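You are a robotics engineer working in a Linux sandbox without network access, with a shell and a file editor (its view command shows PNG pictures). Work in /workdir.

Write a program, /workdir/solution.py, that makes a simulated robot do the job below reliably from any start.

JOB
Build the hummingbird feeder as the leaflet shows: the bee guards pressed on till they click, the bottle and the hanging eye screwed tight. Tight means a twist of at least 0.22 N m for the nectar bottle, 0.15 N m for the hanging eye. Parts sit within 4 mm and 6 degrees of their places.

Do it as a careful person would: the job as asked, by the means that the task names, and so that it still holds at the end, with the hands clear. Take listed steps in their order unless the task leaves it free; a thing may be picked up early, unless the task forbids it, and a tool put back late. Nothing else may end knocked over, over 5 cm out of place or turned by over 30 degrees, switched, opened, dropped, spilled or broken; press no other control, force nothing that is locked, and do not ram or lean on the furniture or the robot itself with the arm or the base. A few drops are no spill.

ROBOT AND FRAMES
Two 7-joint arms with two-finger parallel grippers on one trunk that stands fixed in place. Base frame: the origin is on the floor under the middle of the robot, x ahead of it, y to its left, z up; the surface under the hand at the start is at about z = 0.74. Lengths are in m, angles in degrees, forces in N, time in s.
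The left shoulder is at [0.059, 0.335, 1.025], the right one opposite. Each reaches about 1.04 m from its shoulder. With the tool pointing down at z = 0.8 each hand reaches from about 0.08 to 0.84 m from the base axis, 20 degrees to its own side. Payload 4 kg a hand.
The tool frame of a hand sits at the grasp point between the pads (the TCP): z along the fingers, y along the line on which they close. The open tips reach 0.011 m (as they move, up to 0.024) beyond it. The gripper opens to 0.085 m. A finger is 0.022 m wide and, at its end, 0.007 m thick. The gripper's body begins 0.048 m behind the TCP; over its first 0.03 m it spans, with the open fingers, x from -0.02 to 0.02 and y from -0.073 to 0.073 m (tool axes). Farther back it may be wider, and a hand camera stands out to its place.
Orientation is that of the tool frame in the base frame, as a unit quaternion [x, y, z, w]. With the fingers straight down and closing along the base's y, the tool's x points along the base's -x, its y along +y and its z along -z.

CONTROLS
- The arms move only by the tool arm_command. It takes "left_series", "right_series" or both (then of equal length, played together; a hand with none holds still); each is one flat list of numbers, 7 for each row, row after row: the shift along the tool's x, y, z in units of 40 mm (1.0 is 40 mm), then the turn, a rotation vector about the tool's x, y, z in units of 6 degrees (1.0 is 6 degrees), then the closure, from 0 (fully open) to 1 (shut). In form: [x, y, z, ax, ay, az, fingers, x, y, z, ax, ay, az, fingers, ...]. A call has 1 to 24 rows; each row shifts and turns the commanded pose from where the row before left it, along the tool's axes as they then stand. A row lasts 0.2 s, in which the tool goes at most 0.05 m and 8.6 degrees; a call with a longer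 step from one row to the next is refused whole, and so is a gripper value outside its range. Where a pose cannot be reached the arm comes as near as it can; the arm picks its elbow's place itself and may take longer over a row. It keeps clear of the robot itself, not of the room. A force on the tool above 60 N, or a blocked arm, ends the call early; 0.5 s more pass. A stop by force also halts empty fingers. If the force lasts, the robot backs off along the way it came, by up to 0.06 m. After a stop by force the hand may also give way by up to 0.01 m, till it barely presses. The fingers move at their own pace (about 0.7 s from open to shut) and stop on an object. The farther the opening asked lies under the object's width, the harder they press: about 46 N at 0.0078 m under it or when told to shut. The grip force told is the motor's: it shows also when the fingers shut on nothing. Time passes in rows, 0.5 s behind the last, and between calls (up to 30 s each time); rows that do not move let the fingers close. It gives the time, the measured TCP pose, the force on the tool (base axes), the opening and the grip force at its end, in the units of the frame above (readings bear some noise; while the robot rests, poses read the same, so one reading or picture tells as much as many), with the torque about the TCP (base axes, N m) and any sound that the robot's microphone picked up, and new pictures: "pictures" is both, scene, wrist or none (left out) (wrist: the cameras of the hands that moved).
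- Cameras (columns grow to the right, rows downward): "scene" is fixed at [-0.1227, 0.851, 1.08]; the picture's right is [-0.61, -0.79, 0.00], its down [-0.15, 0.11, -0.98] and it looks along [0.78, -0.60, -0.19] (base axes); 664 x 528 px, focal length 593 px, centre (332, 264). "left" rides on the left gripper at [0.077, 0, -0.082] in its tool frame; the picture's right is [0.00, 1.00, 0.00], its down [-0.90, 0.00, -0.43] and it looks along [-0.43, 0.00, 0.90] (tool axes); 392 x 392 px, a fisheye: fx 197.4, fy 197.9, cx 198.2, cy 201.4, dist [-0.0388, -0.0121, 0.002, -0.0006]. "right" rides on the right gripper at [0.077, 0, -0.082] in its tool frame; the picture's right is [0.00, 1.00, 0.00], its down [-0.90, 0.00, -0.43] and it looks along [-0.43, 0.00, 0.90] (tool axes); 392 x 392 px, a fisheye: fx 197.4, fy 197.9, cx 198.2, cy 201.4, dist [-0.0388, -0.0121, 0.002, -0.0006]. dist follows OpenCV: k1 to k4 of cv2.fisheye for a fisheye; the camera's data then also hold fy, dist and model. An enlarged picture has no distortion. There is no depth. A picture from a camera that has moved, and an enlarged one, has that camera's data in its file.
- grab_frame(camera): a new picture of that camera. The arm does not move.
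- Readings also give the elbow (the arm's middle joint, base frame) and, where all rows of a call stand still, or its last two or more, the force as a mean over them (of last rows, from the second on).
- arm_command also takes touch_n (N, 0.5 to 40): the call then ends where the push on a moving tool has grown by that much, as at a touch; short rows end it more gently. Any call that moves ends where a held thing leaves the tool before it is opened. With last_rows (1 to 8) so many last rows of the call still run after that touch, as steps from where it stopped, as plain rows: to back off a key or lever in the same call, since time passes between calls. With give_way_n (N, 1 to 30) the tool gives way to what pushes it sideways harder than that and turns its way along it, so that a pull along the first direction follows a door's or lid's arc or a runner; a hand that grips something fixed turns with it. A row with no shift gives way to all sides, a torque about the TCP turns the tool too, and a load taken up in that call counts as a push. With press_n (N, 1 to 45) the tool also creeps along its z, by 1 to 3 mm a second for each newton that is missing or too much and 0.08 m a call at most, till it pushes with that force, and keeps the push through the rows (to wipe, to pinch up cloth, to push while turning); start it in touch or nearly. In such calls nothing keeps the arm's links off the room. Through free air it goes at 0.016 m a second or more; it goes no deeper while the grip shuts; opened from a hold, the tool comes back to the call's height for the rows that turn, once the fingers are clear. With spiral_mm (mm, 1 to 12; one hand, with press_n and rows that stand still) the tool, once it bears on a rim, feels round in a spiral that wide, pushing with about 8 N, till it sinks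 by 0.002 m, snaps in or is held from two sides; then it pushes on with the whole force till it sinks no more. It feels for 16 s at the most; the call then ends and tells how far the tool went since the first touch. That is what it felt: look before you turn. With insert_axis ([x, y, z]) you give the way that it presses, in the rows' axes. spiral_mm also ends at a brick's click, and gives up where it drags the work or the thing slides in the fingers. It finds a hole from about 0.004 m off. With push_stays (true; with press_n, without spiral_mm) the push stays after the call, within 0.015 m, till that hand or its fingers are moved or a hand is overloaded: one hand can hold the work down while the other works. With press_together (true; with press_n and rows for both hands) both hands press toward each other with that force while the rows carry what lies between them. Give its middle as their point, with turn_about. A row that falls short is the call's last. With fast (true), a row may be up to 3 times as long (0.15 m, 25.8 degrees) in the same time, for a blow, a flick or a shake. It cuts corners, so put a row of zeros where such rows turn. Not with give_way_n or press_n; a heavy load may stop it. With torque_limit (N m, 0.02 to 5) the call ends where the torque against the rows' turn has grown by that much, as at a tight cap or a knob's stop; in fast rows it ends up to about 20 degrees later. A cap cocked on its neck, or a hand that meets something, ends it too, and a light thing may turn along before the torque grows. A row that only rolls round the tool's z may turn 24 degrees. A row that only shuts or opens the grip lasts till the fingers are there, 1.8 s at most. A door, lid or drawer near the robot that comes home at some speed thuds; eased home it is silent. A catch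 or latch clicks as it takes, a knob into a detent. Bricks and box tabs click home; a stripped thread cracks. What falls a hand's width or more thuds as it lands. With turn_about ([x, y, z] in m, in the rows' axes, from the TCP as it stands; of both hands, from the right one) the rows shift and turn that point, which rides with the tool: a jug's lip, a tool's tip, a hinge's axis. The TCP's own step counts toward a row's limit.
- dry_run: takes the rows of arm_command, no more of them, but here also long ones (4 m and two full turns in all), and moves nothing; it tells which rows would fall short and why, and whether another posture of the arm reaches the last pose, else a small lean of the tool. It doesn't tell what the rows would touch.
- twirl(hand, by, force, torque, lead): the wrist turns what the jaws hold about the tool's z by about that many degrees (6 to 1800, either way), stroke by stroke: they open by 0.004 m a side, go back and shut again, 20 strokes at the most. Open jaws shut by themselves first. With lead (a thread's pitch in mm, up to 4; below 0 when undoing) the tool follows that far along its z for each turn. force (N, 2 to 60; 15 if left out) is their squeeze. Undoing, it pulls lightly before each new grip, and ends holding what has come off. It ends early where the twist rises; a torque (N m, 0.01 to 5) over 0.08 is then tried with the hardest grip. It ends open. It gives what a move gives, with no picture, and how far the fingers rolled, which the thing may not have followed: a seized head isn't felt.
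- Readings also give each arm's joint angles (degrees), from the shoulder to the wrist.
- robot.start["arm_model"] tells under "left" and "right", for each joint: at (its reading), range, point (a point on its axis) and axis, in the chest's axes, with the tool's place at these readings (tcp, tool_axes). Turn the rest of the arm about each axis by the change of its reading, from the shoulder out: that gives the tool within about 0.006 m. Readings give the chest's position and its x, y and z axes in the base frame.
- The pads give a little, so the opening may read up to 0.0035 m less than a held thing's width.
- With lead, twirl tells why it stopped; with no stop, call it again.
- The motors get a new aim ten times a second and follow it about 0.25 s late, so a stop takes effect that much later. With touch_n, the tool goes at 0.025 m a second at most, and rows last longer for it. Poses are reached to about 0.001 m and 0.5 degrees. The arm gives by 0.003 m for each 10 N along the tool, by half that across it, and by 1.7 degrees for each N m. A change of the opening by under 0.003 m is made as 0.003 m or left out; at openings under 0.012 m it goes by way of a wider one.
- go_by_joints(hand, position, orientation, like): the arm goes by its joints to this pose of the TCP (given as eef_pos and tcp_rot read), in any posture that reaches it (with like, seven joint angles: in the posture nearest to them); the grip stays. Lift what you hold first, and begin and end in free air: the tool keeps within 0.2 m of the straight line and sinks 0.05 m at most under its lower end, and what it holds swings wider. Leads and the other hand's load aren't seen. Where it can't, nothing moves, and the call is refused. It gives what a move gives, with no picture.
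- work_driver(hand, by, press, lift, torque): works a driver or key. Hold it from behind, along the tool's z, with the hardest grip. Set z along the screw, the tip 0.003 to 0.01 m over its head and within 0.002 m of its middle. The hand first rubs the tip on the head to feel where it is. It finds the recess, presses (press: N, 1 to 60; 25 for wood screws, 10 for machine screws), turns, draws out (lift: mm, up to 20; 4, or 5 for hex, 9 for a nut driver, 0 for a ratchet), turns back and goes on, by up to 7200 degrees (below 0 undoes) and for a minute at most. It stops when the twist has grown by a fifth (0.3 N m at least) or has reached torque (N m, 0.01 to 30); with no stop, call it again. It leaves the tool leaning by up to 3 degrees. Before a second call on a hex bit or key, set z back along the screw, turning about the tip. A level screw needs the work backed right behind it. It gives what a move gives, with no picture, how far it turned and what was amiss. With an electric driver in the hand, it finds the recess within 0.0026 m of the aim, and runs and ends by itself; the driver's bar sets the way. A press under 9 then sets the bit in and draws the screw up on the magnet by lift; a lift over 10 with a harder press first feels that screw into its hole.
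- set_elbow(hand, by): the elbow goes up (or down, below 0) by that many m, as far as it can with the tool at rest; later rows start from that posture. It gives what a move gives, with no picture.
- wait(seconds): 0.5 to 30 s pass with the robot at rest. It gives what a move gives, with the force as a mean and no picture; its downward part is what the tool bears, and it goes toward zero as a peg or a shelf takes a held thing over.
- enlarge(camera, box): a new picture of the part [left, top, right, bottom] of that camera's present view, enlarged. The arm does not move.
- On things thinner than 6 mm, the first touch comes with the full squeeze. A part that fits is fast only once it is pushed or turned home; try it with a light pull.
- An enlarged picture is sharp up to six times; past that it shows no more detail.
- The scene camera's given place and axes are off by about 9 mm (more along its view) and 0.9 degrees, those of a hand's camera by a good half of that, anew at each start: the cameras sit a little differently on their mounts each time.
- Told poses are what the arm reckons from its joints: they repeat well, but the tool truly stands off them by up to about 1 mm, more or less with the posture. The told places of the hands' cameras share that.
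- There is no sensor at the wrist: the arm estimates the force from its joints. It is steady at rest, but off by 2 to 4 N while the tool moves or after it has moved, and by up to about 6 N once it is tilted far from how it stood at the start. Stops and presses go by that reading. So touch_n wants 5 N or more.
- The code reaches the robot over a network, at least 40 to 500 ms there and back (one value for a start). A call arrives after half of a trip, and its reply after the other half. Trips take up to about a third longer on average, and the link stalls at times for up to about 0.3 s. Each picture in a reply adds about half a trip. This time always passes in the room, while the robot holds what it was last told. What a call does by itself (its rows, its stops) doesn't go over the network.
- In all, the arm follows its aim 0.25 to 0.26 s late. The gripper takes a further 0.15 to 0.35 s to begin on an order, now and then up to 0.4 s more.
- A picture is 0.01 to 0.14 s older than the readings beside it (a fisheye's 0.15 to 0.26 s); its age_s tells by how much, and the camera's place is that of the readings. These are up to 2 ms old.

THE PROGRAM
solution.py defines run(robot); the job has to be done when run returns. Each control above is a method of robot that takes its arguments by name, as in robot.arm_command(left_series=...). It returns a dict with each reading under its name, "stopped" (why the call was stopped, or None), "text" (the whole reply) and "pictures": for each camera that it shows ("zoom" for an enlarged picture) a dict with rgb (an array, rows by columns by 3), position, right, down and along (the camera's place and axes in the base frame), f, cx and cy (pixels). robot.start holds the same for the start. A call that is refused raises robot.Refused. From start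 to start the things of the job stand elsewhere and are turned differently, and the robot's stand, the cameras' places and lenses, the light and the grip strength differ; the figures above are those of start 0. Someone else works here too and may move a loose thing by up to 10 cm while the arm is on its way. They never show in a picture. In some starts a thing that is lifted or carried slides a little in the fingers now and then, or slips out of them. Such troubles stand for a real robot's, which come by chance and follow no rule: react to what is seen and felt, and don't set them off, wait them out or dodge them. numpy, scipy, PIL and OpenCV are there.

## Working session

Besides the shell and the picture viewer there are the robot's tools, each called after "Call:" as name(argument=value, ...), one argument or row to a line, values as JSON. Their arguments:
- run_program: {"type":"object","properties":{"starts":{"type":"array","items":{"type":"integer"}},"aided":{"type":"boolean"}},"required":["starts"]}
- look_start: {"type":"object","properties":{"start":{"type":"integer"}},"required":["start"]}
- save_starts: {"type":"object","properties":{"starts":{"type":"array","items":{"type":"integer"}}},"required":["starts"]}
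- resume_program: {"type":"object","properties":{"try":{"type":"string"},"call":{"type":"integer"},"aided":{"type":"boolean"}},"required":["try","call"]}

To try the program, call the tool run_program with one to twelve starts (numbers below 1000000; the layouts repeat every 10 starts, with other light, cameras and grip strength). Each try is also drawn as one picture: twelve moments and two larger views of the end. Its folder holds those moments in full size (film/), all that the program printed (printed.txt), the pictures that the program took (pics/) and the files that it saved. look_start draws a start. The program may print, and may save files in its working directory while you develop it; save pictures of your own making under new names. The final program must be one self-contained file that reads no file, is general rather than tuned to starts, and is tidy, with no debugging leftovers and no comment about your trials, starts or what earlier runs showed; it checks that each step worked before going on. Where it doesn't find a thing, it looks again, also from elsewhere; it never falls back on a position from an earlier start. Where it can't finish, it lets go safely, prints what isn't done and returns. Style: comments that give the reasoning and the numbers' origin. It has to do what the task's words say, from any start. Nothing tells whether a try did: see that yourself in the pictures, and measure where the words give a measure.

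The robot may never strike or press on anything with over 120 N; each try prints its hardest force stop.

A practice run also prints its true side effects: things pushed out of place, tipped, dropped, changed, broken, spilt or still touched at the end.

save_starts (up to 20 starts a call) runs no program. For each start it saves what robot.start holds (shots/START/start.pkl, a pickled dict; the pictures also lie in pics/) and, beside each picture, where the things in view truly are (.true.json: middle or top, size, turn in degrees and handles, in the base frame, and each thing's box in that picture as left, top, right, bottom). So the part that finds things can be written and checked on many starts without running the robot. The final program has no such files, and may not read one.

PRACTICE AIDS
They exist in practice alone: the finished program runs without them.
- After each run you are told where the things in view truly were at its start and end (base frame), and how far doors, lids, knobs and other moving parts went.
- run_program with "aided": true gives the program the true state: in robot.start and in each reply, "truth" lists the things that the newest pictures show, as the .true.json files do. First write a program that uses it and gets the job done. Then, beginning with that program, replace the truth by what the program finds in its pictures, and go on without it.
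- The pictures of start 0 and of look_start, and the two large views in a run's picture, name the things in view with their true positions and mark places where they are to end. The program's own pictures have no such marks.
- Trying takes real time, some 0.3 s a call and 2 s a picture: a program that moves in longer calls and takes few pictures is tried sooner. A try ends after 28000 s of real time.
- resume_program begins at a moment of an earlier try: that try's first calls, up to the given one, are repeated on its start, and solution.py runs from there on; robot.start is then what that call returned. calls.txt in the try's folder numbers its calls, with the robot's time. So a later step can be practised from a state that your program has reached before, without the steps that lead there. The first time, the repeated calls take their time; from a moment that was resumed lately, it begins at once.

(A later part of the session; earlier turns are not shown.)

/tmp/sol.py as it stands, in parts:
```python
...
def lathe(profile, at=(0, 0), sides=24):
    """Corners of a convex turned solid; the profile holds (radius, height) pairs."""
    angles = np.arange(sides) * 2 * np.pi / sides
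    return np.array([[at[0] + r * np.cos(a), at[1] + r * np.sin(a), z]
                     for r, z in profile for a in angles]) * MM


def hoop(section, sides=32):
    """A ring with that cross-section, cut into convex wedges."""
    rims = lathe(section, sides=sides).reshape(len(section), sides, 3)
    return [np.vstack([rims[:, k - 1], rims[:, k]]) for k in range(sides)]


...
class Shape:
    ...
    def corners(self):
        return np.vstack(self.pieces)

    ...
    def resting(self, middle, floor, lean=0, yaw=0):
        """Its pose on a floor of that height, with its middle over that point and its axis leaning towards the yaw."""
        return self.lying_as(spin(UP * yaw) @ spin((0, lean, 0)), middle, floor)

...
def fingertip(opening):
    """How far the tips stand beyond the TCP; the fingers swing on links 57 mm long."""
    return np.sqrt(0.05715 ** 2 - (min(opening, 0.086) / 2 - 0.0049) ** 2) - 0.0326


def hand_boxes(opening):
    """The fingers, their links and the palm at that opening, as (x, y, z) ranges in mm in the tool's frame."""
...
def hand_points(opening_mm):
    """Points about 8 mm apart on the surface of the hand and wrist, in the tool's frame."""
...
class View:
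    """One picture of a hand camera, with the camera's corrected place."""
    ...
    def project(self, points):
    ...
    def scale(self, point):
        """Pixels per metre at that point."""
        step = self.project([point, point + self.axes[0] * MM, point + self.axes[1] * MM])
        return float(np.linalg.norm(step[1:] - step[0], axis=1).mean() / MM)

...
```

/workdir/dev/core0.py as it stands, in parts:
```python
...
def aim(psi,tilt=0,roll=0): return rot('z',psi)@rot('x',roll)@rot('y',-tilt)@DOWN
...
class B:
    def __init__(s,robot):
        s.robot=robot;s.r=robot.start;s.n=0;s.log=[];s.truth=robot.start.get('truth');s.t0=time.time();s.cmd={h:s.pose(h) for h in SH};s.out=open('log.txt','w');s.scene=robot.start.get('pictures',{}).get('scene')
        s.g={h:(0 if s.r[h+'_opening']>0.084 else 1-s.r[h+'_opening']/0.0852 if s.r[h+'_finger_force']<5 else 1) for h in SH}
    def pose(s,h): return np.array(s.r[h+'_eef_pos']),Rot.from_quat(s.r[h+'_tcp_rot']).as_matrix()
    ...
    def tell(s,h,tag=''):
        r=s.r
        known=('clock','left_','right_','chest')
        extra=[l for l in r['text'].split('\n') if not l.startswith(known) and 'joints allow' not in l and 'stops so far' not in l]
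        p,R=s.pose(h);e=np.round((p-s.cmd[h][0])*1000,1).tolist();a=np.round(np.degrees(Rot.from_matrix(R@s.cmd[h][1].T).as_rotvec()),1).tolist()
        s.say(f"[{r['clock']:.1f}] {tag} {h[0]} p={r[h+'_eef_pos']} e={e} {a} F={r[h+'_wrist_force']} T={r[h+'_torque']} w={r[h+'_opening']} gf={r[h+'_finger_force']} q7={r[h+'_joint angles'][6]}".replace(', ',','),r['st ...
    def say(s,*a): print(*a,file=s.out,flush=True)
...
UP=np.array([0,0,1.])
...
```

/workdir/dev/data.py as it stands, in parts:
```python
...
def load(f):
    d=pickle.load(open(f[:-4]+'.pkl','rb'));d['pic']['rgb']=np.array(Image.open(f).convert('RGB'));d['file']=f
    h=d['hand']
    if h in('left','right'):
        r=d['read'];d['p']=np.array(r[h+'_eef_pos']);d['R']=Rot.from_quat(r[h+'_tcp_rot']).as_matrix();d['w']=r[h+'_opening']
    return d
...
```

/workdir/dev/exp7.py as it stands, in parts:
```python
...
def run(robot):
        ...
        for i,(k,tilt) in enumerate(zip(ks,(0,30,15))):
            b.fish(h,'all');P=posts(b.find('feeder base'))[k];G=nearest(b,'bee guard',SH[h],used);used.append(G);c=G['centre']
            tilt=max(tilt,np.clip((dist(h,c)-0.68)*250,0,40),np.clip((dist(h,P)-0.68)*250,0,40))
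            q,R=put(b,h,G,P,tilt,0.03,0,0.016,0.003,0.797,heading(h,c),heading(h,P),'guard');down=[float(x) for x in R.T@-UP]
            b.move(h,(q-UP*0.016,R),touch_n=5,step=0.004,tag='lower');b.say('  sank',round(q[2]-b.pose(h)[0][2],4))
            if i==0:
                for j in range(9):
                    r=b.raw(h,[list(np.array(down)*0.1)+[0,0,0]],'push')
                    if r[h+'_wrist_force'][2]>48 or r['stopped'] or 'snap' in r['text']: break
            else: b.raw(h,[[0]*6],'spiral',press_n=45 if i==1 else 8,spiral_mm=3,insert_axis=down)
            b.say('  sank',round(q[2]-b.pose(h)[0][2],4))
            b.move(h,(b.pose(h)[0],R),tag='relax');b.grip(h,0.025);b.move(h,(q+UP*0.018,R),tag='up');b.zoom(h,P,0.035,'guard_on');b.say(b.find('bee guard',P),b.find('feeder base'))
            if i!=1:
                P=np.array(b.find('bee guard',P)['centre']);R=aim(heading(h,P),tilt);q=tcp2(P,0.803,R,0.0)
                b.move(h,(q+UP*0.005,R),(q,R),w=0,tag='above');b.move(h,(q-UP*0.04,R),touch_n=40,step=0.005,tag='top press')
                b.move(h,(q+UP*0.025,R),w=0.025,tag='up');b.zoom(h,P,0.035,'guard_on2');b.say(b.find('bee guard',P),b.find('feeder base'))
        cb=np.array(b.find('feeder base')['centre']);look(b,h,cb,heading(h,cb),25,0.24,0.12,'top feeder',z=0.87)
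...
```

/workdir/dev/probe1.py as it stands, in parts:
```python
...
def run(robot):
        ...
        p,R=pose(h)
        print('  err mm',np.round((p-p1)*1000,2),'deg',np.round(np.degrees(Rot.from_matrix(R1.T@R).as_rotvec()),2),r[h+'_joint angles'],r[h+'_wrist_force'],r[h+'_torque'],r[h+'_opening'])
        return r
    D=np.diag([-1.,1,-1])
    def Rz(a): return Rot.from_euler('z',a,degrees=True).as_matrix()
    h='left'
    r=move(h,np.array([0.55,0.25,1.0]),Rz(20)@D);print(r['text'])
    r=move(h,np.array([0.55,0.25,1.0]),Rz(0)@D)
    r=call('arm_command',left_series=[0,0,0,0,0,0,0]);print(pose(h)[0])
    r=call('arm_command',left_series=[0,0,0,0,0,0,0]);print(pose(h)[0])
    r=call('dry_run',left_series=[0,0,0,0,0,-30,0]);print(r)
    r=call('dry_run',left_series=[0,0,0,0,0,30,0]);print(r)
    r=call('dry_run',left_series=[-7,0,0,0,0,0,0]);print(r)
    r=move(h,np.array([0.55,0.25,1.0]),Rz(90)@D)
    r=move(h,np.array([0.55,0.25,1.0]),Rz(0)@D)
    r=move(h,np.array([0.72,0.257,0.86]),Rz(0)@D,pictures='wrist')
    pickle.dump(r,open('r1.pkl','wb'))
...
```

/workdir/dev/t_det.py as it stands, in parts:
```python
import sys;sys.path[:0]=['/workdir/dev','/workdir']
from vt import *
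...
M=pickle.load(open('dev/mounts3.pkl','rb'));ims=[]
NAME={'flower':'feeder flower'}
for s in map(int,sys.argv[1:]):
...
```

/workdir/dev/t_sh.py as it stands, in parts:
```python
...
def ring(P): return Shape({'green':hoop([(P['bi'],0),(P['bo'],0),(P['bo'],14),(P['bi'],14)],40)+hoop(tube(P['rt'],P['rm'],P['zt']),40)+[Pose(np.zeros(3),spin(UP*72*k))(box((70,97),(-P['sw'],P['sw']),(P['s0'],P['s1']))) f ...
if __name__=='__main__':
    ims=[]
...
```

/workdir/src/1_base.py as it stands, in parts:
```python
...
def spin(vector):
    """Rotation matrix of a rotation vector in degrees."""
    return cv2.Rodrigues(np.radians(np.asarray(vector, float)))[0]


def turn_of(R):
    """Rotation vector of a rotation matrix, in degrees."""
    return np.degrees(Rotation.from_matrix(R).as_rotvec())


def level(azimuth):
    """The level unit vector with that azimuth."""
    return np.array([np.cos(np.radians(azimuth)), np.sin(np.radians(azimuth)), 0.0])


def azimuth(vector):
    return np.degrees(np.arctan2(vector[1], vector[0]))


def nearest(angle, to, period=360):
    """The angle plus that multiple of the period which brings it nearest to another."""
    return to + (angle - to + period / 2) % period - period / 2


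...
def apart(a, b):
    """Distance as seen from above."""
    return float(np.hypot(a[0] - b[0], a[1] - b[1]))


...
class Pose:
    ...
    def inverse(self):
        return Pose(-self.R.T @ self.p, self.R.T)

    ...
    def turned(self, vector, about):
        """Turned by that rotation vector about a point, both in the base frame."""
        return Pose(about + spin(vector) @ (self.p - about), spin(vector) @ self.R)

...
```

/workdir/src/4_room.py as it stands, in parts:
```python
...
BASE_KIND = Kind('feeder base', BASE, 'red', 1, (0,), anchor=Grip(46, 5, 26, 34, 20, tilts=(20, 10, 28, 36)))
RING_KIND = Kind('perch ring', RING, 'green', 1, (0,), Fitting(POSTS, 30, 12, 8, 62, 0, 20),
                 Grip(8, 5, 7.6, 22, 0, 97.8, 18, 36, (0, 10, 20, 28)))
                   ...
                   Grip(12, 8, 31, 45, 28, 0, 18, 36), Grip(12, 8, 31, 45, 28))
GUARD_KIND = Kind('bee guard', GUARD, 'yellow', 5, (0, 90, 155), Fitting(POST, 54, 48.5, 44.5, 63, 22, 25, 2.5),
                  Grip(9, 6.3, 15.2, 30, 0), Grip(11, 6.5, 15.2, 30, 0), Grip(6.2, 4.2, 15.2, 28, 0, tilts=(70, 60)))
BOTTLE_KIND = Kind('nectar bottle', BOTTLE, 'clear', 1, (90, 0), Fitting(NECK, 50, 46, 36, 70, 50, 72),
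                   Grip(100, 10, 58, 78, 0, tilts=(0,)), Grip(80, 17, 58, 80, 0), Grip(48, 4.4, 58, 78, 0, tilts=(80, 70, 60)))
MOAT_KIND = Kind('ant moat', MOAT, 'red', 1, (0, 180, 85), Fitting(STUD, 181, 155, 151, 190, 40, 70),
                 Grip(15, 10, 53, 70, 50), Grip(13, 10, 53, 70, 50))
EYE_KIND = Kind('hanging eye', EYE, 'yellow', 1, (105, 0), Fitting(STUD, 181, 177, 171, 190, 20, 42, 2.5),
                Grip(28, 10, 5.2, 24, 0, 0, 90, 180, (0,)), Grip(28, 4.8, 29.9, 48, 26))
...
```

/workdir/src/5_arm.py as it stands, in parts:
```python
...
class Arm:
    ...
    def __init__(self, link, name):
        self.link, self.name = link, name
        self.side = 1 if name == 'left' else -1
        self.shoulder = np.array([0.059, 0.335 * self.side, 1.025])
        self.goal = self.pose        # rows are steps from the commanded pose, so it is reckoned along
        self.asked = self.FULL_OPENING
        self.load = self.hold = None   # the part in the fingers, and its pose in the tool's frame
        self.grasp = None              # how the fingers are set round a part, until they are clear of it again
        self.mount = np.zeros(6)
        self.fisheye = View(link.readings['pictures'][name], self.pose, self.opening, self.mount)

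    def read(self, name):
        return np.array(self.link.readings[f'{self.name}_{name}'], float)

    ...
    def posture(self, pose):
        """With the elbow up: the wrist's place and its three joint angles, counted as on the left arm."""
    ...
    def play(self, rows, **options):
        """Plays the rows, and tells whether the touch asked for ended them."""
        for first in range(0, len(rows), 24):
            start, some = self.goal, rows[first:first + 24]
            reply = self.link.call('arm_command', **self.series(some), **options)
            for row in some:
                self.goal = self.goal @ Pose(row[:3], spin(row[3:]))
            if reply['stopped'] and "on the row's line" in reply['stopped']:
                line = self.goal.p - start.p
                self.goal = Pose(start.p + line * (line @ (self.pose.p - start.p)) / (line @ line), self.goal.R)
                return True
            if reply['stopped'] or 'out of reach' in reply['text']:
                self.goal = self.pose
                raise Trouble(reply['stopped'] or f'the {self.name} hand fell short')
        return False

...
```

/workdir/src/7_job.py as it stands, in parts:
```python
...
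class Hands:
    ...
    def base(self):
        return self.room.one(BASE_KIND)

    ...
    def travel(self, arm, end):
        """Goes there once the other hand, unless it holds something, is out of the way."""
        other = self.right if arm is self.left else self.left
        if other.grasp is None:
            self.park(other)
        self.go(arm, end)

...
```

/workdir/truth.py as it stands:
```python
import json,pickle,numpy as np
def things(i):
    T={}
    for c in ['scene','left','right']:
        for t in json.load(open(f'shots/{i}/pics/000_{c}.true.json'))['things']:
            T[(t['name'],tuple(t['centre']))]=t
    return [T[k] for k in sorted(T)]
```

```bash
cd /workdir; cat > dev/mock.py <<'EOF'
"""Kinematic stand-in for the robot, to shake out bugs offline."""
import sys,glob,time,os,traceback
sys.path[:0]=['/workdir']
import truth
SRC=''.join(open(f).read() for f in sorted(glob.glob('/workdir/src/[1-7]_*.py')))
open(f'/tmp/sol_{os.getpid()}.py','w').write(SRC)
exec(compile(SRC,f'/tmp/sol_{os.getpid()}.py','exec'))
from scipy.spatial import ConvexHull
from PIL import Image
cv2.setNumThreads(1)
COL={'red':(190,35,32),'yellow':(225,165,30),'green':(50,110,70),'white':(215,205,186),'black':(22,22,22),'clear':(165,122,105)}
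KN={'feeder flower':FLOWER_KIND,**{k.name:k for k in KINDS}}
EQ={}
def eqs(shape):
    if id(shape) not in EQ:
        sol=shape.pieces
        if shape is RING: sol=hoop([(66.5,0),(72.7,0),(72.7,14),(66.5,14)],40)+sol[1:]
        EQ[id(shape)]=[(np.unique(ConvexHull(s).equations.round(5),axis=0),s.min(0),s.max(0)) for s in sol]
    return EQ[id(shape)]
def depth(t,P):
    Q=t.pose.inverse()(P);out=np.full(len(P),-1.)
    m=np.linalg.norm(Q-t.kind.shape.middle,axis=1)<t.kind.shape.radius+1e-3
    if not m.any(): return out
    for E,lo,hi in eqs(t.kind.shape):
        k=m&np.all((Q>lo)&(Q<hi),axis=1)
        if k.any(): out[k]=np.maximum(out[k],-(Q[k]@E[:,:3].T+E[:,3]).max(1))
    return out
class T:
    def __init__(s,kind,pose): s.kind,s.pose,s.seat,s.wound,s.click,s.excess=kind,pose,None,0,False,0
    @property
    def middle(s): return s.pose(s.kind.shape.middle)
class H: pass
class Mock:
    class Refused(Exception): pass
    def __init__(s,n,trouble=0):
        s.rng=np.random.default_rng(n);s.n=n;s.things=[];s.clock=0;s.cpu=0;s.npic=0;s.ncall=0;s.trouble=trouble;s.rowtime=0
        for t in truth.things(n%10):
            if t['name'] not in KN: continue
            k=KN[t['name']];c=np.array(t['centre'])
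            if any(o.kind is k and apart(o.middle,c)<0.004 for o in s.things): continue
            lean=k.leans[0];yaw=t['yaw']+(180 if k is BOTTLE_KIND else -90 if k is EYE_KIND else -18)
            s.things.append(T(k,k.shape.resting(c,TABLE,lean,yaw)))
        s.base=[t for t in s.things if t.kind is BASE_KIND][0];s.base.seat=Pose(np.zeros(3))
        s.h={}
        for name,y in(('left',0.186),('right',-0.188)):
            h=s.h[name]=H();h.name=name;h.cmd=h.pose=Pose(np.array([0.51,y,1.02]),aim(180));h.w=0.0852;h.f=0;h.held=None;h.F=np.zeros(3);h.T=np.zeros(3)
            h.err=np.r_[s.rng.normal(0,0.004,3),s.rng.normal(0,0.4,3)]
            h.model=Arm.__new__(Arm);h.model.side=1 if name=='left' else -1;h.model.shoulder=np.array([0.059,0.335*h.model.side,1.025]);h.j7=145.
        s.sounds=[];s.warned=set();s.start=s.reply();s.start['pictures']={n:s.render(n) for n in s.h};s.t0=time.process_time()
    def say(s,*a): print(f'   [{s.clock:.0f}] MOCK',*a)
    def enter(s): d=time.process_time()-s.t0;s.cpu+=d;s.clock+=d+0.25;s.ncall+=1
    def leave(s,r): s.t0=time.process_time();return r
    def reply(s,stopped=None,text=''):
        r={'clock':s.clock,'stopped':stopped,'text':text+(stopped or '')+''.join('\nheard: '+x for x in s.sounds),'pictures':{}};s.sounds=[]
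        for n,h in s.h.items():
            r.update({n+'_eef_pos':h.pose.p.round(4).tolist(),n+'_tcp_rot':Rotation.from_matrix(h.pose.R).as_quat().round(3).tolist(),n+'_opening':h.w,n+'_finger_force':h.f,
              n+'_wrist_force':(h.F+s.rng.normal(0,1,3)).tolist(),n+'_torque':(h.T+s.rng.normal(0,0.1,3)).tolist(),n+'_joint angles':[0]*6+[h.j7]})
        return r
    def render(s,name,bx=None):
        h=s.h[name];A=(h.pose.R@np.array([[0,1,0],[-0.9026,0,-0.4305],[-0.4305,0,0.9026]]).T).T
        pic=dict(position=h.pose([0.077,0,-0.082]),right=A[0],down=A[1],along=A[2],f=197.4,fy=197.9,cx=198.2,cy=201.4,dist=np.array([-0.0388,-0.0121,0.002,-0.0006]),model='fisheye',rgb=np.zeros((392,392,3),np.uint8))
        if bx is not None:
            if min(bx)<0 or max(bx)>392: raise s.Refused(f'box {bx}')
            l,t,r,b=bx;P=(np.array([[l,(t+b)/2],[r,(t+b)/2],[(l+r)/2,t],[(l+r)/2,b]],float)-[198.2,201.4])/[197.4,197.9]
            U=cv2.fisheye.undistortPoints(P[None],np.eye(3),pic['dist'])[0];f=392/max(U[1,0]-U[0,0],U[3,1]-U[2,1])
            pic.update(f=f,cx=196-f*(U[0,0]+U[1,0])/2,cy=196-f*(U[2,1]+U[3,1])/2);[pic.pop(k) for k in('fy','dist','model')]
        v=View(pic,h.pose,h.w,h.err);im=np.full((392,392,3),(105,108,115),np.uint8)
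        def fill(P,c):
            if ((P-v.eye)@v.axes[2]).min()<0.004 and v.lens is None: return
            cv2.fillConvexPoly(im,cv2.convexHull(np.clip(v.project(P)*16,-1e5,1e5).astype(np.int32)),[int(x) for x in c],cv2.LINE_8,4)
        for x in np.arange(0.45,1.2,0.075):
            for y in np.arange(-0.6,0.9,0.075): fill(np.array([[x+a,y+b,TABLE] for a in(0,0.076) for b in(0,0.076)]),(170,138,85))
        for y in np.arange(0.1,0.4,0.05):
            for k in range(4): fill(np.array([[0.94+0.03*(k+a),y+b,TABLE+0.065*(k+a)] for a in(0,1.02) for b in(0,0.051)]),(225,218,200))
        items=[]
        for t in s.things:
            if np.linalg.norm(v.project(t.middle)-196)>300+t.kind.shape.radius*v.scale(t.middle): continue
            for c,sol in t.kind.shape.solids.items():
                for k,q in enumerate(sol):
                    if c=='clear' and k==0: continue
                    P=t.pose(q);z=P[:,2].max()
                    if t.kind is RING_KIND and t.seat is None and z>0.77 and k==0:
                        items+=[(z,t.pose(w),COL[c]) for w in hoop([(66.5,0),(72.7,0),(72.7,14),(66.5,14)],40)];continue
                    if t.kind is GASKET_KIND and t.seat is not None: z=0.7705
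                    items.append((z,P,COL[c]))
            if t.kind is BOTTLE_KIND and t.pose.lean<20: items.append((t.pose.p[2]+0.1151,t.pose(CAP.corners),COL['red']))
            if t.pose.lean<20:
                cr=t.kind.shape.creases
                for k,(x,y,z,r) in enumerate(cr):
                    f=[1.25,0.7,1.2][sum(1 for o in cr[:k] if o[:2]==(x,y))%3] if t.kind is not FLOWER_KIND else 0.6
                    items.append((t.pose.p[2]+z*MM+1e-5*(k+1),t.pose(lathe([(r,z)],(x,y),32)),np.clip(np.array(list(COL[t.kind.colour]))*f,0,255)))
        for o in s.h.values():
            for r in hand_boxes(o.w)[:6]+([] if o is h else hand_boxes(o.w)[6:]+WRIST_BOXES): P=o.pose(box(*r));items.append((P[:,2].max(),P,(45,45,45)))
        for z,P,c in sorted(items,key=lambda e:e[0]): fill(P,c)
        pic['rgb']=np.clip(cv2.GaussianBlur(im,(0,0),0.7)+s.rng.normal(0,2,im.shape),0,255).astype(np.uint8);s.last=pic['rgb'];s.npic+=1;s.clock+=0.12
        return pic
    def grab_frame(s,camera): s.enter();return s.leave({'text':'','stopped':None,'pictures':{camera:s.render(camera)}})
    def enlarge(s,camera,box): s.enter();return s.leave({'text':'','stopped':None,'pictures':{'zoom':s.render(camera,box)}})
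    def parse(s,k):
        name='left' if 'left_series' in k else 'right';rows=np.array(k[name+'_series']).reshape(-1,7)
        if not 1<=len(rows)<=24: raise s.Refused('row count')
        return s.h[name],rows
    def ok(s,h,pose,j7):
        w,j5,j6,j=h.model.posture(pose);j=nearest(j*h.model.side,j7)
        return np.linalg.norm(w-h.model.shoulder)<0.733 and abs(j6)<117 and abs(j)<175,j
    def dry_run(s,**k):
        s.enter();h,rows=s.parse(k);p=h.cmd;j=h.j7;text=''
        for r in rows:
            p=p@Pose(r[:3]*0.04,spin(r[3:6]*6));good,j=s.ok(h,p,j)
            if not good: text='would fall short'
        return s.leave({'text':text,'stopped':None,'pictures':{}})
    def go_by_joints(s,hand,position,orientation,like):
        s.enter();h=s.h[hand];p=Pose(np.array(position),Rotation.from_quat(orientation).as_matrix());good,h.j7=s.ok(h,p,like[6])
        if not good: raise s.Refused('no posture')
        h.cmd=p;s.put(h,p);s.clock+=4;return s.leave(s.reply())
    def put(s,h,p):
        h.pose=p;t=h.held
        if t and t.seat is None: t.pose=p@h.rel
    def setbase(s,p):
        s.base.pose=p
        for t in s.things:
            if t.seat is not None: t.pose=p@t.seat
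    def spigot(s,t,pose):
        """(seat, sideways error, height of foot in mm) of the nearest seat."""
        places=[POST_CIRCLE*level(72*k) for k in range(5)] if t.kind.count==5 else [np.zeros(3)]
        q=s.base.pose.inverse()@pose;pl=min(places,key=lambda x:apart(x,q.p))
        return Pose(pl,spin(UP*q.yaw)),apart(pl,q.p)/MM,q.p[2]/MM
    TOL={'perch ring':2.5,'gasket':2.5,'flower':1.2,'bee guard':1.0,'nectar bottle':2.0,'ant moat':1.2,'hanging eye':1.2}
    def floor(s,t):
        f=t.kind.fitting
        if t.kind is GUARD_KIND: return 44.5 if t.click else 45.5
        if t.kind in THREADS: th=THREADS[t.kind];return f.seat+max(0,th.angle+10-t.wound)/360*th.pitch/MM
        return f.seat
    def blocked(s,h,p):
        """How far the pose must be raised, and by what."""
        P=p(hand_points(round(h.w/MM)));t=h.held;up=max(0,TABLE-P[:,2].min());why='table' if up else None
        skip=[t];loadP=None
        if t and t.seat is None:
            pose=p@h.rel;loadP=pose(t.kind.shape.corners[::3]);seat,off,z=s.spigot(t,pose);f=t.kind.fitting
            if pose.lean<10 and off<8:
                fl=s.floor(t) if off<s.TOL[t.kind.name] or getattr(t,'inside',0) else f.top
                t.inside=z<f.top-1 and fl!=f.top
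                if z<fl: return (fl-z)*MM,'seat' if fl!=f.top else f'rim {off:.1f}'
                loadP=None
            elif loadP[:,2].min()<TABLE-3e-4: return TABLE-loadP[:,2].min(),'table'
        for o in s.things:
            if o is not t and np.linalg.norm(o.middle-p.p)<0.36:
                d=depth(o,P).max()
                if d>0.0005 and d>up: up,why=d,'hand in '+o.kind.name
                if loadP is not None:
                    d=depth(o,loadP).max()
                    if d>0.0005 and d>up: up,why=d,'load in '+o.kind.name
        o=s.h['left' if h.name=='right' else 'right']
        if np.linalg.norm(o.pose.p-p.p)<0.45:
            Q=o.pose.inverse()(P)/MM
            for r in hand_boxes(o.w)+WRIST_BOXES:
                r=np.array(r)
                if np.all((Q>r[:,0])&(Q<r[:,1]),axis=1).any(): up,why=0.001,'other hand'
        if ((P[:,0]-0.94>(P[:,2]-TABLE)*0.46)&(P[:,1]>0.1)&(P[:,1]<0.4)&(P[:,2]<1.0)).any(): up,why=0.001,'leaflet'
        return up,why
    def fingers(s,h,w):
        if w>h.w+1e-4:
            if h.held: s.release(h)
            h.w,h.f=w,0;return
        if h.held or w>h.w-1e-4: return
        z=fingertip(h.w);G=np.stack(np.meshgrid(np.linspace(-0.011,0.011,12),np.arange(-h.w/2,h.w/2,0.0003),z-np.linspace(0,0.03,16)),-1).reshape(-1,3);best=None
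        for t in s.things:
            if np.linalg.norm(t.middle-h.pose.p)<t.kind.shape.radius+0.05:
                for zz in range(2):
                    G2=G+UP*(fingertip(h.w if not zz else max(w,np.ptp(y)))-z);y=G2[depth(t,h.pose(G2))>0,1]
                    if not len(y): break
                if len(y) and (best is None or np.ptp(y)>np.ptp(best[1])): best=t,y
        if best is None or np.ptp(best[1])<w: h.w=w;h.f=25*(w==0);return
        t,y=best;h.w=float(np.ptp(y));h.f=35;h.held=t;shift=-h.pose.R[:,1]*(y.max()+y.min())/2*FLAT
        if t.seat is None: t.pose=t.pose+shift
        elif not s.other(h).held and t.kind not in(FLOWER_KIND,MOAT_KIND): s.setbase(s.base.pose+shift)
        if t.kind in(FLOWER_KIND,MOAT_KIND,RING_KIND,GASKET_KIND) or t.kind is GUARD_KIND and not t.click: t.seat=None;t.inside=True
        h.rel=h.pose.inverse()@t.pose;s.say(h.name,'takes',t.kind.name,f'w={h.w/MM:.1f} shift={np.linalg.norm(shift)/MM:.1f}',t.middle.round(3),f'tilt {180-h.pose.lean:.0f} j7 {h.j7:.0f}') if t.wound==0 else 0
    def other(s,h): return s.h['left' if h.name=='right' else 'right']
    def release(s,h):
        t=h.held;h.held=None;h.T=np.zeros(3)
        if t.seat is not None: return
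        seat,off,z=s.spigot(t,t.pose)
        if t.pose.lean<10 and (off<s.TOL[t.kind.name] or getattr(t,'inside',0) and off<8) and z<t.kind.fitting.top+3:
            t.seat=seat+UP*s.floor(t)*MM;s.setbase(s.base.pose);s.say('mounted',t.kind.name,f'off {off:.2f} z {z:.1f} yaw {nearest(seat.yaw,0,72):.1f}');return
        fall=t.pose(t.kind.shape.corners)[:,2].min()-TABLE;lean=min(t.kind.leans,key=lambda l:abs(l-t.pose.lean));t.inside=False
        s.say(h.name,'puts',t.kind.name,t.middle.round(3),f'fall {fall/MM:.1f} lean {t.pose.lean:.0f}')
        t.pose=t.kind.shape.resting(t.middle,TABLE,lean,azimuth(t.pose.axis) if lean else t.pose.yaw)
        if any(o is not t and apart(o.middle,t.middle)<0.7*(o.kind.shape.radius+t.kind.shape.radius) for o in s.things) and fall>0.01: s.shove(t,0.16)
    def shove(s,t,far=0.1):
        for _ in range(200):
            d=level(s.rng.uniform(0,360))*s.rng.uniform(0.04,far);c=t.middle+d
            if 0.5<c[0]<0.9 and all(o is t or (t is s.base and o.seat is not None) or apart(o.middle,c)>o.kind.shape.radius+t.kind.shape.radius+0.005 for o in s.things):
                if t is s.base: s.setbase(t.pose+d)
                else: t.pose=t.pose+d
                s.say('MOVED',t.kind.name,d.round(3));return
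    def arm_command(s,touch_n=None,**k):
        s.enter();h,rows=s.parse(k);stopped=None;text='';p0=h.cmd
        for i,r in enumerate(rows):
            if np.linalg.norm(r[:3])*0.04>0.0501 or np.linalg.norm(r[3:6])*6>(24.01 if np.abs(r[3:5]).max()<1e-6 else 8.61) or not 0<=r[6]<=1: raise s.Refused(f'row {r}')
        for i,r in enumerate(rows):
            w=(1-r[6])*0.0855
            if abs(w-getattr(h,'ask',0.0855))>1e-4: h.ask=w;s.fingers(h,w);s.clock+=0.7*(not r[:6].any())
            n=int(np.linalg.norm(r[:3])*0.04/0.001)+1 if touch_n else 1;s.clock+=max(0.2,np.linalg.norm(r[:3])*0.04/0.025*bool(touch_n));a=h.cmd
            for q in range(1,n+1):
                p=a@Pose(r[:3]*0.04*q/n,spin(r[3:6]*6*q/n));good,j7=s.ok(h,p,h.j7);t=h.held
                if not good: text='out of reach';s.say('OUT OF REACH',h.name,j7);break
                h.j7=j7;h.cmd=p;h.F=np.zeros(3)
                if t and t.seat is not None:
                    o=s.other(h);turn=-turn_of(p.R@h.pose.R.T)[2]
                    if t.kind in THREADS and h.name=='left' and p.lean>172 and np.linalg.norm((p.p-h.pose.p)*FLAT)<0.002:
                        th=THREADS[t.kind];free=min(turn,max(0,th.angle+10-t.wound)) if turn>0 else 0;t.wound+=free;rest=turn-free
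                        t.seat=Pose(UP*s.floor(t)*MM,spin(-UP*free)@t.seat.R)
                        if o.held: t.excess+=rest;tq=t.excess/(75 if t.kind is BOTTLE_KIND else 25);h.T=UP*tq;o.T=-UP*tq;t.tight=max(getattr(t,'tight',0),tq);s.setbase(s.base.pose)
                        else: s.setbase(s.base.pose.turned(-UP*rest,s.base.pose.p))
                        dz=(t.pose@h.rel.inverse()).p[2]-p.p[2];h.F=UP*dz*1400;h.pose=p+UP*dz
                    elif t.kind is GUARD_KIND and h.name=='left':
                        dz=max(0,(t.pose@h.rel.inverse()).p[2]-p.p[2]);h.F=UP*dz*1400;h.pose=p+UP*dz
                    else: s.setbase(s.base.pose+(p.p-h.pose.p)*FLAT);h.pose=p
                    continue
                up,why=s.blocked(h,p)
                if why and why.startswith('hand in') and h.w<0.002 and 'guard' in why: up,why=max(0,TABLE+0.0605-(p.p[2]-fingertip(0))),'top'
                if why in('seat','top'):
                    h.F=UP*up*1400;g=t if why=='seat' else min(s.things,key=lambda o:apart(o.middle,p.p)+(o.kind is not GUARD_KIND))
                    if g.kind is GUARD_KIND and not g.click and h.F[2]>s.rng.uniform(22,50 if s.trouble else 30): g.click=True;s.sounds.append('snap')
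                if why and (touch_n or why in('seat','top')):
                    s.put(h,p+UP*up)
                    if why=='seat' and (t.kind in THREADS or t.click): t.seat=s.spigot(t,t.pose)[0]+UP*s.floor(t)*MM;s.say('engaged',t.kind.name,f'off {s.spigot(t,t.pose)[1]:.2f}');s.setbase(s.base.pose)
                    if touch_n:
                        h.cmd=h.pose;h.F=UP*3;stopped="the commanded pose now lies on the row's line"
                        if why not in('seat','table'): s.say('touch',why)
                        break
                else:
                    if why and (why,s.ncall) not in s.warned and up>0.001: s.warned.add((why,s.ncall));s.say('COLLISION',h.name,why,f'{up/MM:.1f}',p.p.round(3),[f.name for f in traceback.extract_stack()[3:-3]])
                    s.put(h,p)
            if s.trouble and h.held and h.held.seat is None and len(rows)>5 and not touch_n and h.pose.p[2]>0.8 and s.rng.random()<0.004*s.trouble:
                if s.rng.random()<0.5: s.say('SLIP');s.release(h);h.w=h.ask;h.f=0;h.cmd=h.pose;stopped='the held thing left the tool'
                else: s.say('SLIDE');h.rel=h.rel+np.array([s.rng.normal(0,0.002),0,s.rng.uniform(0,0.002)])
            if stopped or text: break
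        if text: h.cmd=h.pose
        if s.trouble and len(rows)>7 and not h.held and not s.other(h).held and h.w<0.083 and s.rng.random()<0.08*s.trouble:
            t=min(s.things,key=lambda o:apart(o.middle,h.pose.p))
            if h.pose.p[2]>t.middle[2]+0.045 and (t.seat is None or t is s.base): s.shove(t)
        s.clock+=0.5;return s.leave(s.reply(stopped,text))
if __name__=='__main__':
    for n in map(int,sys.argv[2:]):
        m=Mock(n,float(sys.argv[1]));t0=time.time();print('=== start',n)
        try: run(m)
        except Exception: traceback.print_exc(file=sys.stdout);Image.fromarray(m.last).save('/tmp/last.png')
        print(f'=== {n}: clock {m.clock:.0f} cpu {m.cpu:.0f} calls {m.ncall} pics {m.npic} real {time.time()-t0:.0f}; mounted',sum(t.seat is not None for t in m.things),'clicks',sum(t.click for t in m.things),'tight',[round(t.tight,2) for t in m.things if hasattr(t,'tight')],flush=True)
    os.remove(f'/tmp/sol_{os.getpid()}.py')
EOF
export OMP_NUM_THREADS=1 OPENBLAS_NUM_THREADS=1; timeout 550 python3 dev/mock.py 0 0 2>&1 | tail -60
```

```text
=== start 0
   [78] MOCK left takes nectar bottle w=57.9 shift=0.0 [0.58  0.196 0.769] tilt 45 j7 141
   [87] MOCK left puts nectar bottle [0.565 0.125 0.813] fall 0.0 lean 0
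   [103] MOCK left takes perch ring w=7.5 shift=0.5 [0.739 0.492 0.747] tilt 0 j7 -64
   [116] MOCK mounted perch ring off 0.26 z 8.0 yaw 0.2
   [128] MOCK left takes feeder base w=25.5 shift=0.1 [0.72  0.257 0.767] tilt 20 j7 0
   [143] MOCK left takes gasket w=11.1 shift=0.1 [0.534 0.274 0.743] tilt 0 j7 -24
   [153] MOCK touch hand in feeder base
   [155] MOCK mounted gasket off 0.08 z 48.8 yaw -19.9
   [163] MOCK touch hand in gasket
   [174] MOCK left takes flower w=31.2 shift=0.6 [ 0.551 -0.096  0.747] tilt 28 j7 41
   [188] MOCK mounted flower off 0.14 z 30.0 yaw -0.0
   [200] MOCK left takes flower w=31.2 shift=0.6 [ 0.715 -0.046  0.747] tilt 28 j7 43
   [215] MOCK mounted flower off 0.08 z 30.0 yaw 0.1
   [227] MOCK left takes flower w=30.9 shift=0.4 [0.585 0.01  0.747] tilt 28 j7 -103
   [241] MOCK mounted flower off 0.02 z 30.0 yaw 0.1
   [253] MOCK left takes flower w=30.9 shift=0.5 [ 0.691 -0.178  0.747] tilt 36 j7 38
   [266] MOCK mounted flower off 0.04 z 30.0 yaw 0.1
   [279] MOCK left takes flower w=30.9 shift=0.8 [ 0.659 -0.253  0.747] tilt 36 j7 -7
   [293] MOCK mounted flower off 0.39 z 30.0 yaw -0.0
   [306] MOCK left takes bee guard w=15.0 shift=0.0 [0.497 0.055 0.747] tilt 28 j7 2
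   [321] MOCK engaged bee guard off 0.11
   [336] MOCK left takes bee guard w=14.7 shift=0.2 [ 0.521 -0.144  0.747] tilt 28 j7 -89
   [350] MOCK engaged bee guard off 0.31
   [364] MOCK left takes bee guard w=15.0 shift=0.0 [ 0.763 -0.11   0.747] tilt 36 j7 -7
   [379] MOCK engaged bee guard off 0.38
   [393] MOCK left takes bee guard w=14.7 shift=0.1 [0.51  0.224 0.747] tilt 20 j7 -79
   [405] MOCK engaged bee guard off 0.08
   [419] MOCK left takes bee guard w=15.0 shift=0.0 [ 0.817 -0.051  0.747] tilt 36 j7 9
   [433] MOCK engaged bee guard off 0.26
   [447] MOCK left takes nectar bottle w=57.6 shift=0.0 [0.565 0.125 0.812] tilt 0 j7 -23
   [459] MOCK engaged nectar bottle off 0.15
   [517] MOCK right takes bee guard w=14.7 shift=0.0 [0.653 0.246 0.792] tilt 70 j7 32
   [551] MOCK left takes ant moat w=53.1 shift=0.0 [0.706 0.077 0.75 ] tilt 28 j7 -58
   [565] MOCK mounted ant moat off 0.10 z 151.0 yaw 20.0
   [582] MOCK right takes hanging eye w=29.1 shift=0.2 [ 0.636 -0.054  0.747] tilt 57 j7 -1
   [595] MOCK right puts hanging eye [ 0.565 -0.025  0.761] fall -0.0 lean 0
   [612] MOCK left takes hanging eye w=5.1 shift=0.2 [ 0.565 -0.025  0.761] tilt 0 j7 -65
   [626] MOCK engaged hanging eye off 0.33
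   [633] MOCK left takes hanging eye w=5.1 shift=0.1 [0.697 0.26  0.937] tilt 0 j7 -47
The feeder is built.
=== 0: clock 765 cpu 24 calls 535 pics 119 real 43; mounted 16 clicks 5 tight [np.float64(0.46), np.float64(0.55)]
```

```bash
cd /workdir; export OMP_NUM_THREADS=1 OPENBLAS_NUM_THREADS=1; (timeout 550 python3 dev/mock.py 0 1 2 3 4 5 > /tmp/a.txt 2>&1 & timeout 550 python3 dev/mock.py 0 6 7 8 9 > /tmp/b.txt 2>&1; wait); cat /tmp/a.txt /tmp/b.txt | grep -v -E "mounted (flower|perch|gasket|ant)|engaged|left takes (flower|bee)|hand in gasket" | cut -c1-200
```

```text
=== start 1
   [75] MOCK left takes gasket w=11.4 shift=0.1 [0.59  0.118 0.743] tilt 0 j7 -21
   [82] MOCK left puts gasket [0.535 0.095 0.743] fall 0.0 lean 0
   [93] MOCK left takes perch ring w=7.5 shift=0.5 [0.687 0.497 0.747] tilt 0 j7 -18
   [118] MOCK left takes gasket w=11.4 shift=0.1 [0.535 0.095 0.743] tilt 0 j7 -25
   [128] MOCK touch hand in feeder base
nectar bottle: a part that is in the way cannot be moved
nectar bottle: a part that is in the way cannot be moved
nectar bottle: a part that is in the way cannot be moved
nectar bottle: a part that is in the way cannot be moved
nectar bottle: a part that is in the way cannot be moved
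nectar bottle: a part that is in the way cannot be moved
nectar bottle: a part that is in the way cannot be moved
nectar bottle: a part that is in the way cannot be moved
nectar bottle: a part that is in the way cannot be moved
Not done: nectar bottle, ant moat, hanging eye
=== 1: clock 456 cpu 23 calls 357 pics 119 real 37; mounted 13 clicks 5 tight []
=== start 2
   [76] MOCK left takes nectar bottle w=57.6 shift=0.1 [0.607 0.267 0.769] tilt 45 j7 137
   [85] MOCK left puts nectar bottle [0.595 0.425 0.813] fall 0.0 lean 0
   [99] MOCK left takes perch ring w=7.5 shift=0.5 [0.662 0.594 0.747] tilt 0 j7 -43
   [126] MOCK left takes feeder base w=25.5 shift=0.1 [0.749 0.257 0.767] tilt 20 j7 -0
   [142] MOCK left takes gasket w=13.8 shift=1.1 [0.531 0.284 0.743] tilt 10 j7 -8
   [152] MOCK touch hand in feeder base
   [444] MOCK left takes nectar bottle w=57.6 shift=0.0 [0.595 0.425 0.812] tilt 0 j7 9
   [456] MOCK touch rim 2.9
   [457] MOCK touch rim 2.9
   [466] MOCK touch rim 3.3
   [466] MOCK touch rim 3.3
   [534] MOCK right takes bee guard w=14.7 shift=0.3 [0.687 0.218 0.792] tilt 70 j7 -43
   [568] MOCK left takes ant moat w=53.1 shift=0.0 [ 0.73  -0.224  0.75 ] tilt 36 j7 12
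ant moat: it has slid in the fingers
   [582] MOCK left puts ant moat [0.595 0.485 0.75 ] fall -0.0 lean 0
   [597] MOCK left takes ant moat w=53.1 shift=0.0 [0.595 0.485 0.75 ] tilt 28 j7 -0
   [630] MOCK right takes hanging eye w=28.8 shift=0.0 [ 0.637 -0.259  0.747] tilt 0 j7 -72
   [642] MOCK right puts hanging eye [ 0.565 -0.025  0.747] fall 0.0 lean 105
   [661] MOCK left takes hanging eye w=29.1 shift=0.2 [ 0.565 -0.025  0.747] tilt 57 j7 -4
   [670] MOCK left puts hanging eye [0.565 0.095 0.761] fall -0.0 lean 0
   [682] MOCK left takes hanging eye w=4.8 shift=0.0 [0.565 0.095 0.761] tilt 0 j7 5
   [700] MOCK left takes hanging eye w=4.8 shift=0.0 [0.698 0.262 0.937] tilt 0 j7 -50
The feeder is built.
=== 2: clock 828 cpu 28 calls 582 pics 132 real 48; mounted 16 clicks 5 tight [np.float64(0.46), np.float64(0.53)]
=== start 3
   [73] MOCK left takes gasket w=11.4 shift=0.1 [0.595 0.206 0.743] tilt 0 j7 -12
   [80] MOCK left puts gasket [ 0.595 -0.025  0.743] fall 0.0 lean 0
   [98] MOCK right takes nectar bottle w=57.9 shift=0.0 [0.769 0.032 0.769] tilt 45 j7 98
   [109] MOCK right puts nectar bottle [0.625 0.035 0.813] fall -0.0 lean 0
   [125] MOCK left takes perch ring w=7.5 shift=0.7 [0.607 0.479 0.747] tilt 0 j7 -38
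   [153] MOCK left takes feeder base w=25.5 shift=0.1 [0.748 0.215 0.767] tilt 20 j7 0
gasket: the fingers missed the gasket
gasket: the fingers missed the gasket
gasket: the fingers missed the gasket
   [229] MOCK left takes gasket w=9.3 shift=1.3 [ 0.595 -0.024  0.743] tilt 20 j7 -75
   [239] MOCK touch hand in feeder base
flower: the flower is not where it was seen
   [383] MOCK right takes flower w=30.9 shift=0.4 [ 0.795 -0.203  0.747] tilt 28 j7 -68
   [390] MOCK right puts flower [ 0.595 -0.055  0.747] fall -0.0 lean 0
   [561] MOCK touch rim 1.3
   [562] MOCK touch rim 1.3
   [570] MOCK touch rim 1.1
   [571] MOCK touch rim 1.1
   [580] MOCK touch rim 1.2
   [581] MOCK touch rim 1.2
   [589] MOCK touch rim 2.5
   [590] MOCK touch rim 2.5
   [599] MOCK touch rim 2.0
   [600] MOCK touch rim 2.0
   [609] MOCK touch rim 1.3
   [610] MOCK touch rim 1.3
bee guard: it does not go on
   [617] MOCK left puts bee guard [0.625 0.425 0.748] fall -0.0 lean 0
   [662] MOCK left takes nectar bottle w=57.6 shift=0.0 [0.625 0.035 0.812] tilt 0 j7 107
   [679] MOCK left takes nectar bottle w=57.6 shift=0.0 [0.691 0.225 0.855] tilt 0 j7 -67
   [737] MOCK right takes bee guard w=14.7 shift=0.0 [0.647 0.214 0.792] tilt 70 j7 30
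   [772] MOCK left takes ant moat w=53.1 shift=0.0 [0.562 0.09  0.75 ] tilt 28 j7 -26
ant moat: it has slid in the fingers
   [784] MOCK left puts ant moat [0.625 0.425 0.75 ] fall 0.0 lean 0
   [797] MOCK left takes ant moat w=53.1 shift=0.0 [0.625 0.425 0.75 ] tilt 28 j7 -80
ant moat: it has slid in the fingers
   [809] MOCK left puts ant moat [0.625 0.455 0.75 ] fall -0.0 lean 0
   [826] MOCK left takes ant moat w=53.1 shift=0.0 [0.625 0.455 0.75 ] tilt 28 j7 -70
   [859] MOCK right takes hanging eye w=29.1 shift=0.2 [ 0.672 -0.126  0.747] tilt 45 j7 29
   [868] MOCK right puts hanging eye [ 0.595 -0.025  0.747] fall 0.0 lean 105
   [882] MOCK right takes hanging eye w=29.4 shift=0.0 [ 0.595 -0.025  0.747] tilt 45 j7 -26
   [888] MOCK right puts hanging eye [ 0.595 -0.025  0.747] fall -0.0 lean 105
   [902] MOCK right takes hanging eye w=29.1 shift=0.1 [ 0.595 -0.025  0.747] tilt 45 j7 -25
   [908] MOCK right puts hanging eye [ 0.595 -0.025  0.747] fall -0.0 lean 105
   [922] MOCK right takes hanging eye w=29.1 shift=0.1 [ 0.595 -0.025  0.747] tilt 45 j7 -26
   [927] MOCK right puts hanging eye [ 0.595 -0.025  0.747] fall 0.0 lean 105
   [941] MOCK right takes hanging eye w=29.1 shift=0.1 [ 0.595 -0.025  0.747] tilt 45 j7 -26
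   [946] MOCK right puts hanging eye [ 0.595 -0.025  0.747] fall -0.0 lean 105
   [960] MOCK right takes hanging eye w=29.1 shift=0.1 [ 0.595 -0.025  0.747] tilt 45 j7 -26
   [965] MOCK right puts hanging eye [ 0.595 -0.025  0.747] fall -0.0 lean 105
hanging eye: it cannot be brought to the feeder
   [995] MOCK right takes hanging eye w=29.1 shift=0.2 [ 0.595 -0.025  0.747] tilt 45 j7 -26
   [1001] MOCK right puts hanging eye [ 0.595 -0.025  0.747] fall -0.0 lean 105
   [1014] MOCK right takes hanging eye w=29.4 shift=0.0 [ 0.595 -0.025  0.747] tilt 45 j7 -26
   [1022] MOCK right puts hanging eye [0.565 0.035 0.747] fall -0.0 lean 105
   [1041] MOCK left takes hanging eye w=28.8 shift=0.0 [0.565 0.035 0.747] tilt 57 j7 -2
   [1050] MOCK left puts hanging eye [0.565 0.095 0.762] fall 0.0 lean 0
   [1062] MOCK left takes hanging eye w=4.8 shift=0.0 [0.565 0.095 0.761] tilt 0 j7 5
The feeder is built.
=== 3: clock 1209 cpu 67 calls 837 pics 188 real 95; mounted 16 clicks 5 tight [np.float64(0.42), np.float64(0.55)]
=== start 4
feeder base: the left camera could not be checked
feeder base: the left camera could not be checked
feeder base: the left camera could not be checked
feeder base: the left camera could not be checked
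feeder base: the left camera could not be checked
feeder base: the left camera could not be checked
feeder base: the left camera could not be checked
feeder base: the left camera could not be checked
feeder base: the left camera could not be checked
Not done: feeder base, perch ring, gasket, flower, bee guard, nectar bottle, ant moat, hanging eye
=== 4: clock 1130 cpu 63 calls 859 pics 392 real 79; mounted 1 clicks 0 tight []
=== start 5
feeder base: the right camera could not be checked
   [131] MOCK left takes perch ring w=7.8 shift=0.5 [0.702 0.534 0.747] tilt 0 j7 80
   [157] MOCK left takes gasket w=13.8 shift=1.1 [0.533 0.351 0.743] tilt 10 j7 6
   [166] MOCK touch hand in feeder base
   [459] MOCK left takes nectar bottle w=57.9 shift=0.0 [0.693 0.093 0.769] tilt 57 j7 -5
   [468] MOCK left puts nectar bottle [0.595 0.095 0.813] fall -0.0 lean 0
   [482] MOCK left takes nectar bottle w=57.6 shift=0.0 [0.595 0.095 0.812] tilt 0 j7 81
   [497] MOCK touch rim 3.3
   [498] MOCK touch rim 3.3
   [507] MOCK touch rim 2.7
   [508] MOCK touch rim 2.7
   [517] MOCK touch rim 3.5
   [518] MOCK touch rim 3.5
   [527] MOCK touch rim 2.3
   [528] MOCK touch rim 2.3
   [537] MOCK touch rim 2.8
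   [538] MOCK touch rim 2.8
   [605] MOCK right takes bee guard w=14.7 shift=0.0 [0.676 0.237 0.792] tilt 70 j7 -42
   [640] MOCK left takes ant moat w=53.1 shift=0.0 [ 0.543 -0.153  0.75 ] tilt 28 j7 84
   [651] MOCK touch rim 2.1
   [652] MOCK touch rim 2.1
   [661] MOCK touch rim 2.3
   [661] MOCK touch rim 2.3
   [670] MOCK touch rim 1.3
   [671] MOCK touch rim 1.3
   [680] MOCK touch rim 1.4
   [681] MOCK touch rim 1.4
   [690] MOCK touch rim 2.3
   [691] MOCK touch rim 2.3
   [699] MOCK touch rim 1.3
   [700] MOCK touch rim 1.3
ant moat: it does not go on
   [709] MOCK left puts ant moat [0.595 0.485 0.75 ] fall -0.0 lean 0
   [722] MOCK left takes ant moat w=53.1 shift=0.0 [0.595 0.485 0.75 ] tilt 28 j7 -0
hanging eye: a part that is in the way cannot be moved
hanging eye: a part that is in the way cannot be moved
hanging eye: a part that is in the way cannot be moved
hanging eye: a part that is in the way cannot be moved
hanging eye: a part that is in the way cannot be moved
hanging eye: a part that is in the way cannot be moved
hanging eye: a part that is in the way cannot be moved
hanging eye: a part that is in the way cannot be moved
hanging eye: a part that is in the way cannot be moved
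Not done: hanging eye
=== 5: clock 779 cpu 31 calls 615 pics 182 real 51; mounted 15 clicks 5 tight [np.float64(0.53)]
=== start 6
feeder base: the left camera could not be checked
feeder base: the left camera could not be checked
feeder base: the left camera could not be checked
feeder base: the left camera could not be checked
feeder base: the left camera could not be checked
feeder base: the left camera could not be checked
feeder base: the left camera could not be checked
feeder base: the left camera could not be checked
feeder base: the left camera could not be checked
Not done: feeder base, perch ring, gasket, flower, bee guard, nectar bottle, ant moat, hanging eye
=== 6: clock 566 cpu 45 calls 452 pics 236 real 55; mounted 1 clicks 0 tight []
=== start 7
   [82] MOCK left puts bee guard [0.565 0.275 0.748] fall -0.0 lean 0
   [93] MOCK left takes gasket w=11.4 shift=0.1 [0.57  0.147 0.743] tilt 0 j7 -19
   [102] MOCK left puts gasket [0.595 0.605 0.743] fall 0.0 lean 0
   [123] MOCK left puts flower [0.565 0.035 0.747] fall -0.0 lean 0
   [133] MOCK left takes perch ring w=7.5 shift=0.7 [0.685 0.417 0.747] tilt 0 j7 53
   [158] MOCK left takes feeder base w=25.5 shift=0.1 [0.749 0.142 0.767] tilt 20 j7 0
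   [176] MOCK left takes gasket w=14.1 shift=1.3 [0.595 0.606 0.743] tilt 10 j7 37
   [187] MOCK touch hand in feeder base
   [482] MOCK right takes nectar bottle w=57.6 shift=0.1 [ 0.764 -0.29   0.769] tilt 0 j7 -76
   [493] MOCK right puts nectar bottle [ 0.565 -0.025  0.813] fall -0.0 lean 0
   [513] MOCK left takes nectar bottle w=57.6 shift=0.0 [ 0.565 -0.025  0.812] tilt 0 j7 100
   [530] MOCK left takes nectar bottle w=57.6 shift=0.0 [0.677 0.162 0.855] tilt 0 j7 -66
   [588] MOCK right takes bee guard w=14.7 shift=0.0 [0.635 0.145 0.792] tilt 70 j7 10
   [622] MOCK left takes ant moat w=53.1 shift=0.0 [ 0.659 -0.1    0.75 ] tilt 28 j7 -67
   [647] MOCK left takes hanging eye w=29.4 shift=0.0 [ 0.718 -0.001  0.747] tilt 20 j7 53
   [655] MOCK left puts hanging eye [0.565 0.005 0.747] fall -0.0 lean 105
   [673] MOCK right takes hanging eye w=29.1 shift=0.2 [0.565 0.005 0.747] tilt 57 j7 -3
   [683] MOCK right puts hanging eye [0.565 0.005 0.761] fall 0.0 lean 0
   [700] MOCK left takes hanging eye w=4.8 shift=0.0 [0.565 0.005 0.761] tilt 0 j7 -63
The feeder is built.
=== 7: clock 840 cpu 31 calls 582 pics 127 real 53; mounted 16 clicks 5 tight [np.float64(0.44), np.float64(0.52)]
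=== start 8
feeder base: the right camera could not be checked
feeder base: the right camera could not be checked
feeder base: the right camera could not be checked
feeder base: the right camera could not be checked
feeder base: the right camera could not be checked
feeder base: the right camera could not be checked
feeder base: the right camera could not be checked
feeder base: the right camera could not be checked
feeder base: the right camera could not be checked
Not done: feeder base, perch ring, gasket, flower, bee guard, nectar bottle, ant moat, hanging eye
=== 8: clock 496 cpu 41 calls 380 pics 198 real 50; mounted 1 clicks 0 tight []
=== start 9
   [75] MOCK left takes perch ring w=7.8 shift=0.5 [0.743 0.448 0.747] tilt 0 j7 63
   [102] MOCK left takes gasket w=14.1 shift=1.3 [0.53  0.448 0.743] tilt 10 j7 24
   [112] MOCK touch hand in feeder base
   [399] MOCK left takes nectar bottle w=57.6 shift=0.1 [0.726 0.041 0.769] tilt 35 j7 -92
   [408] MOCK left puts nectar bottle [0.595 0.395 0.813] fall -0.0 lean 0
   [424] MOCK left takes nectar bottle w=57.6 shift=0.0 [0.595 0.395 0.812] tilt 0 j7 66
   [442] MOCK left takes nectar bottle w=57.6 shift=0.3 [0.69  0.2   0.855] tilt 0 j7 -66
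   [500] MOCK right takes bee guard w=14.7 shift=0.0 [0.661 0.164 0.792] tilt 70 j7 -9
   [533] MOCK left takes ant moat w=53.1 shift=0.0 [0.528 0.202 0.75 ] tilt 28 j7 -30
ant moat: it has slid in the fingers
   [546] MOCK left puts ant moat [0.625 0.395 0.75 ] fall -0.0 lean 0
   [560] MOCK left takes ant moat w=53.1 shift=0.0 [0.625 0.395 0.75 ] tilt 28 j7 -5
   [592] MOCK left takes hanging eye w=29.1 shift=0.2 [ 0.506 -0.038  0.747] tilt 45 j7 133
   [601] MOCK left puts hanging eye [0.565 0.035 0.747] fall -0.0 lean 105
   [610] MOCK left takes hanging eye w=29.1 shift=0.1 [0.565 0.035 0.747] tilt 57 j7 -2
   [620] MOCK left puts hanging eye [0.565 0.035 0.762] fall 0.0 lean 0
   [632] MOCK left takes hanging eye w=4.8 shift=0.0 [0.565 0.035 0.761] tilt 0 j7 19
The feeder is built.
=== 9: clock 770 cpu 24 calls 547 pics 126 real 41; mounted 16 clicks 5 tight [np.float64(0.32), np.float64(0.52)]
```

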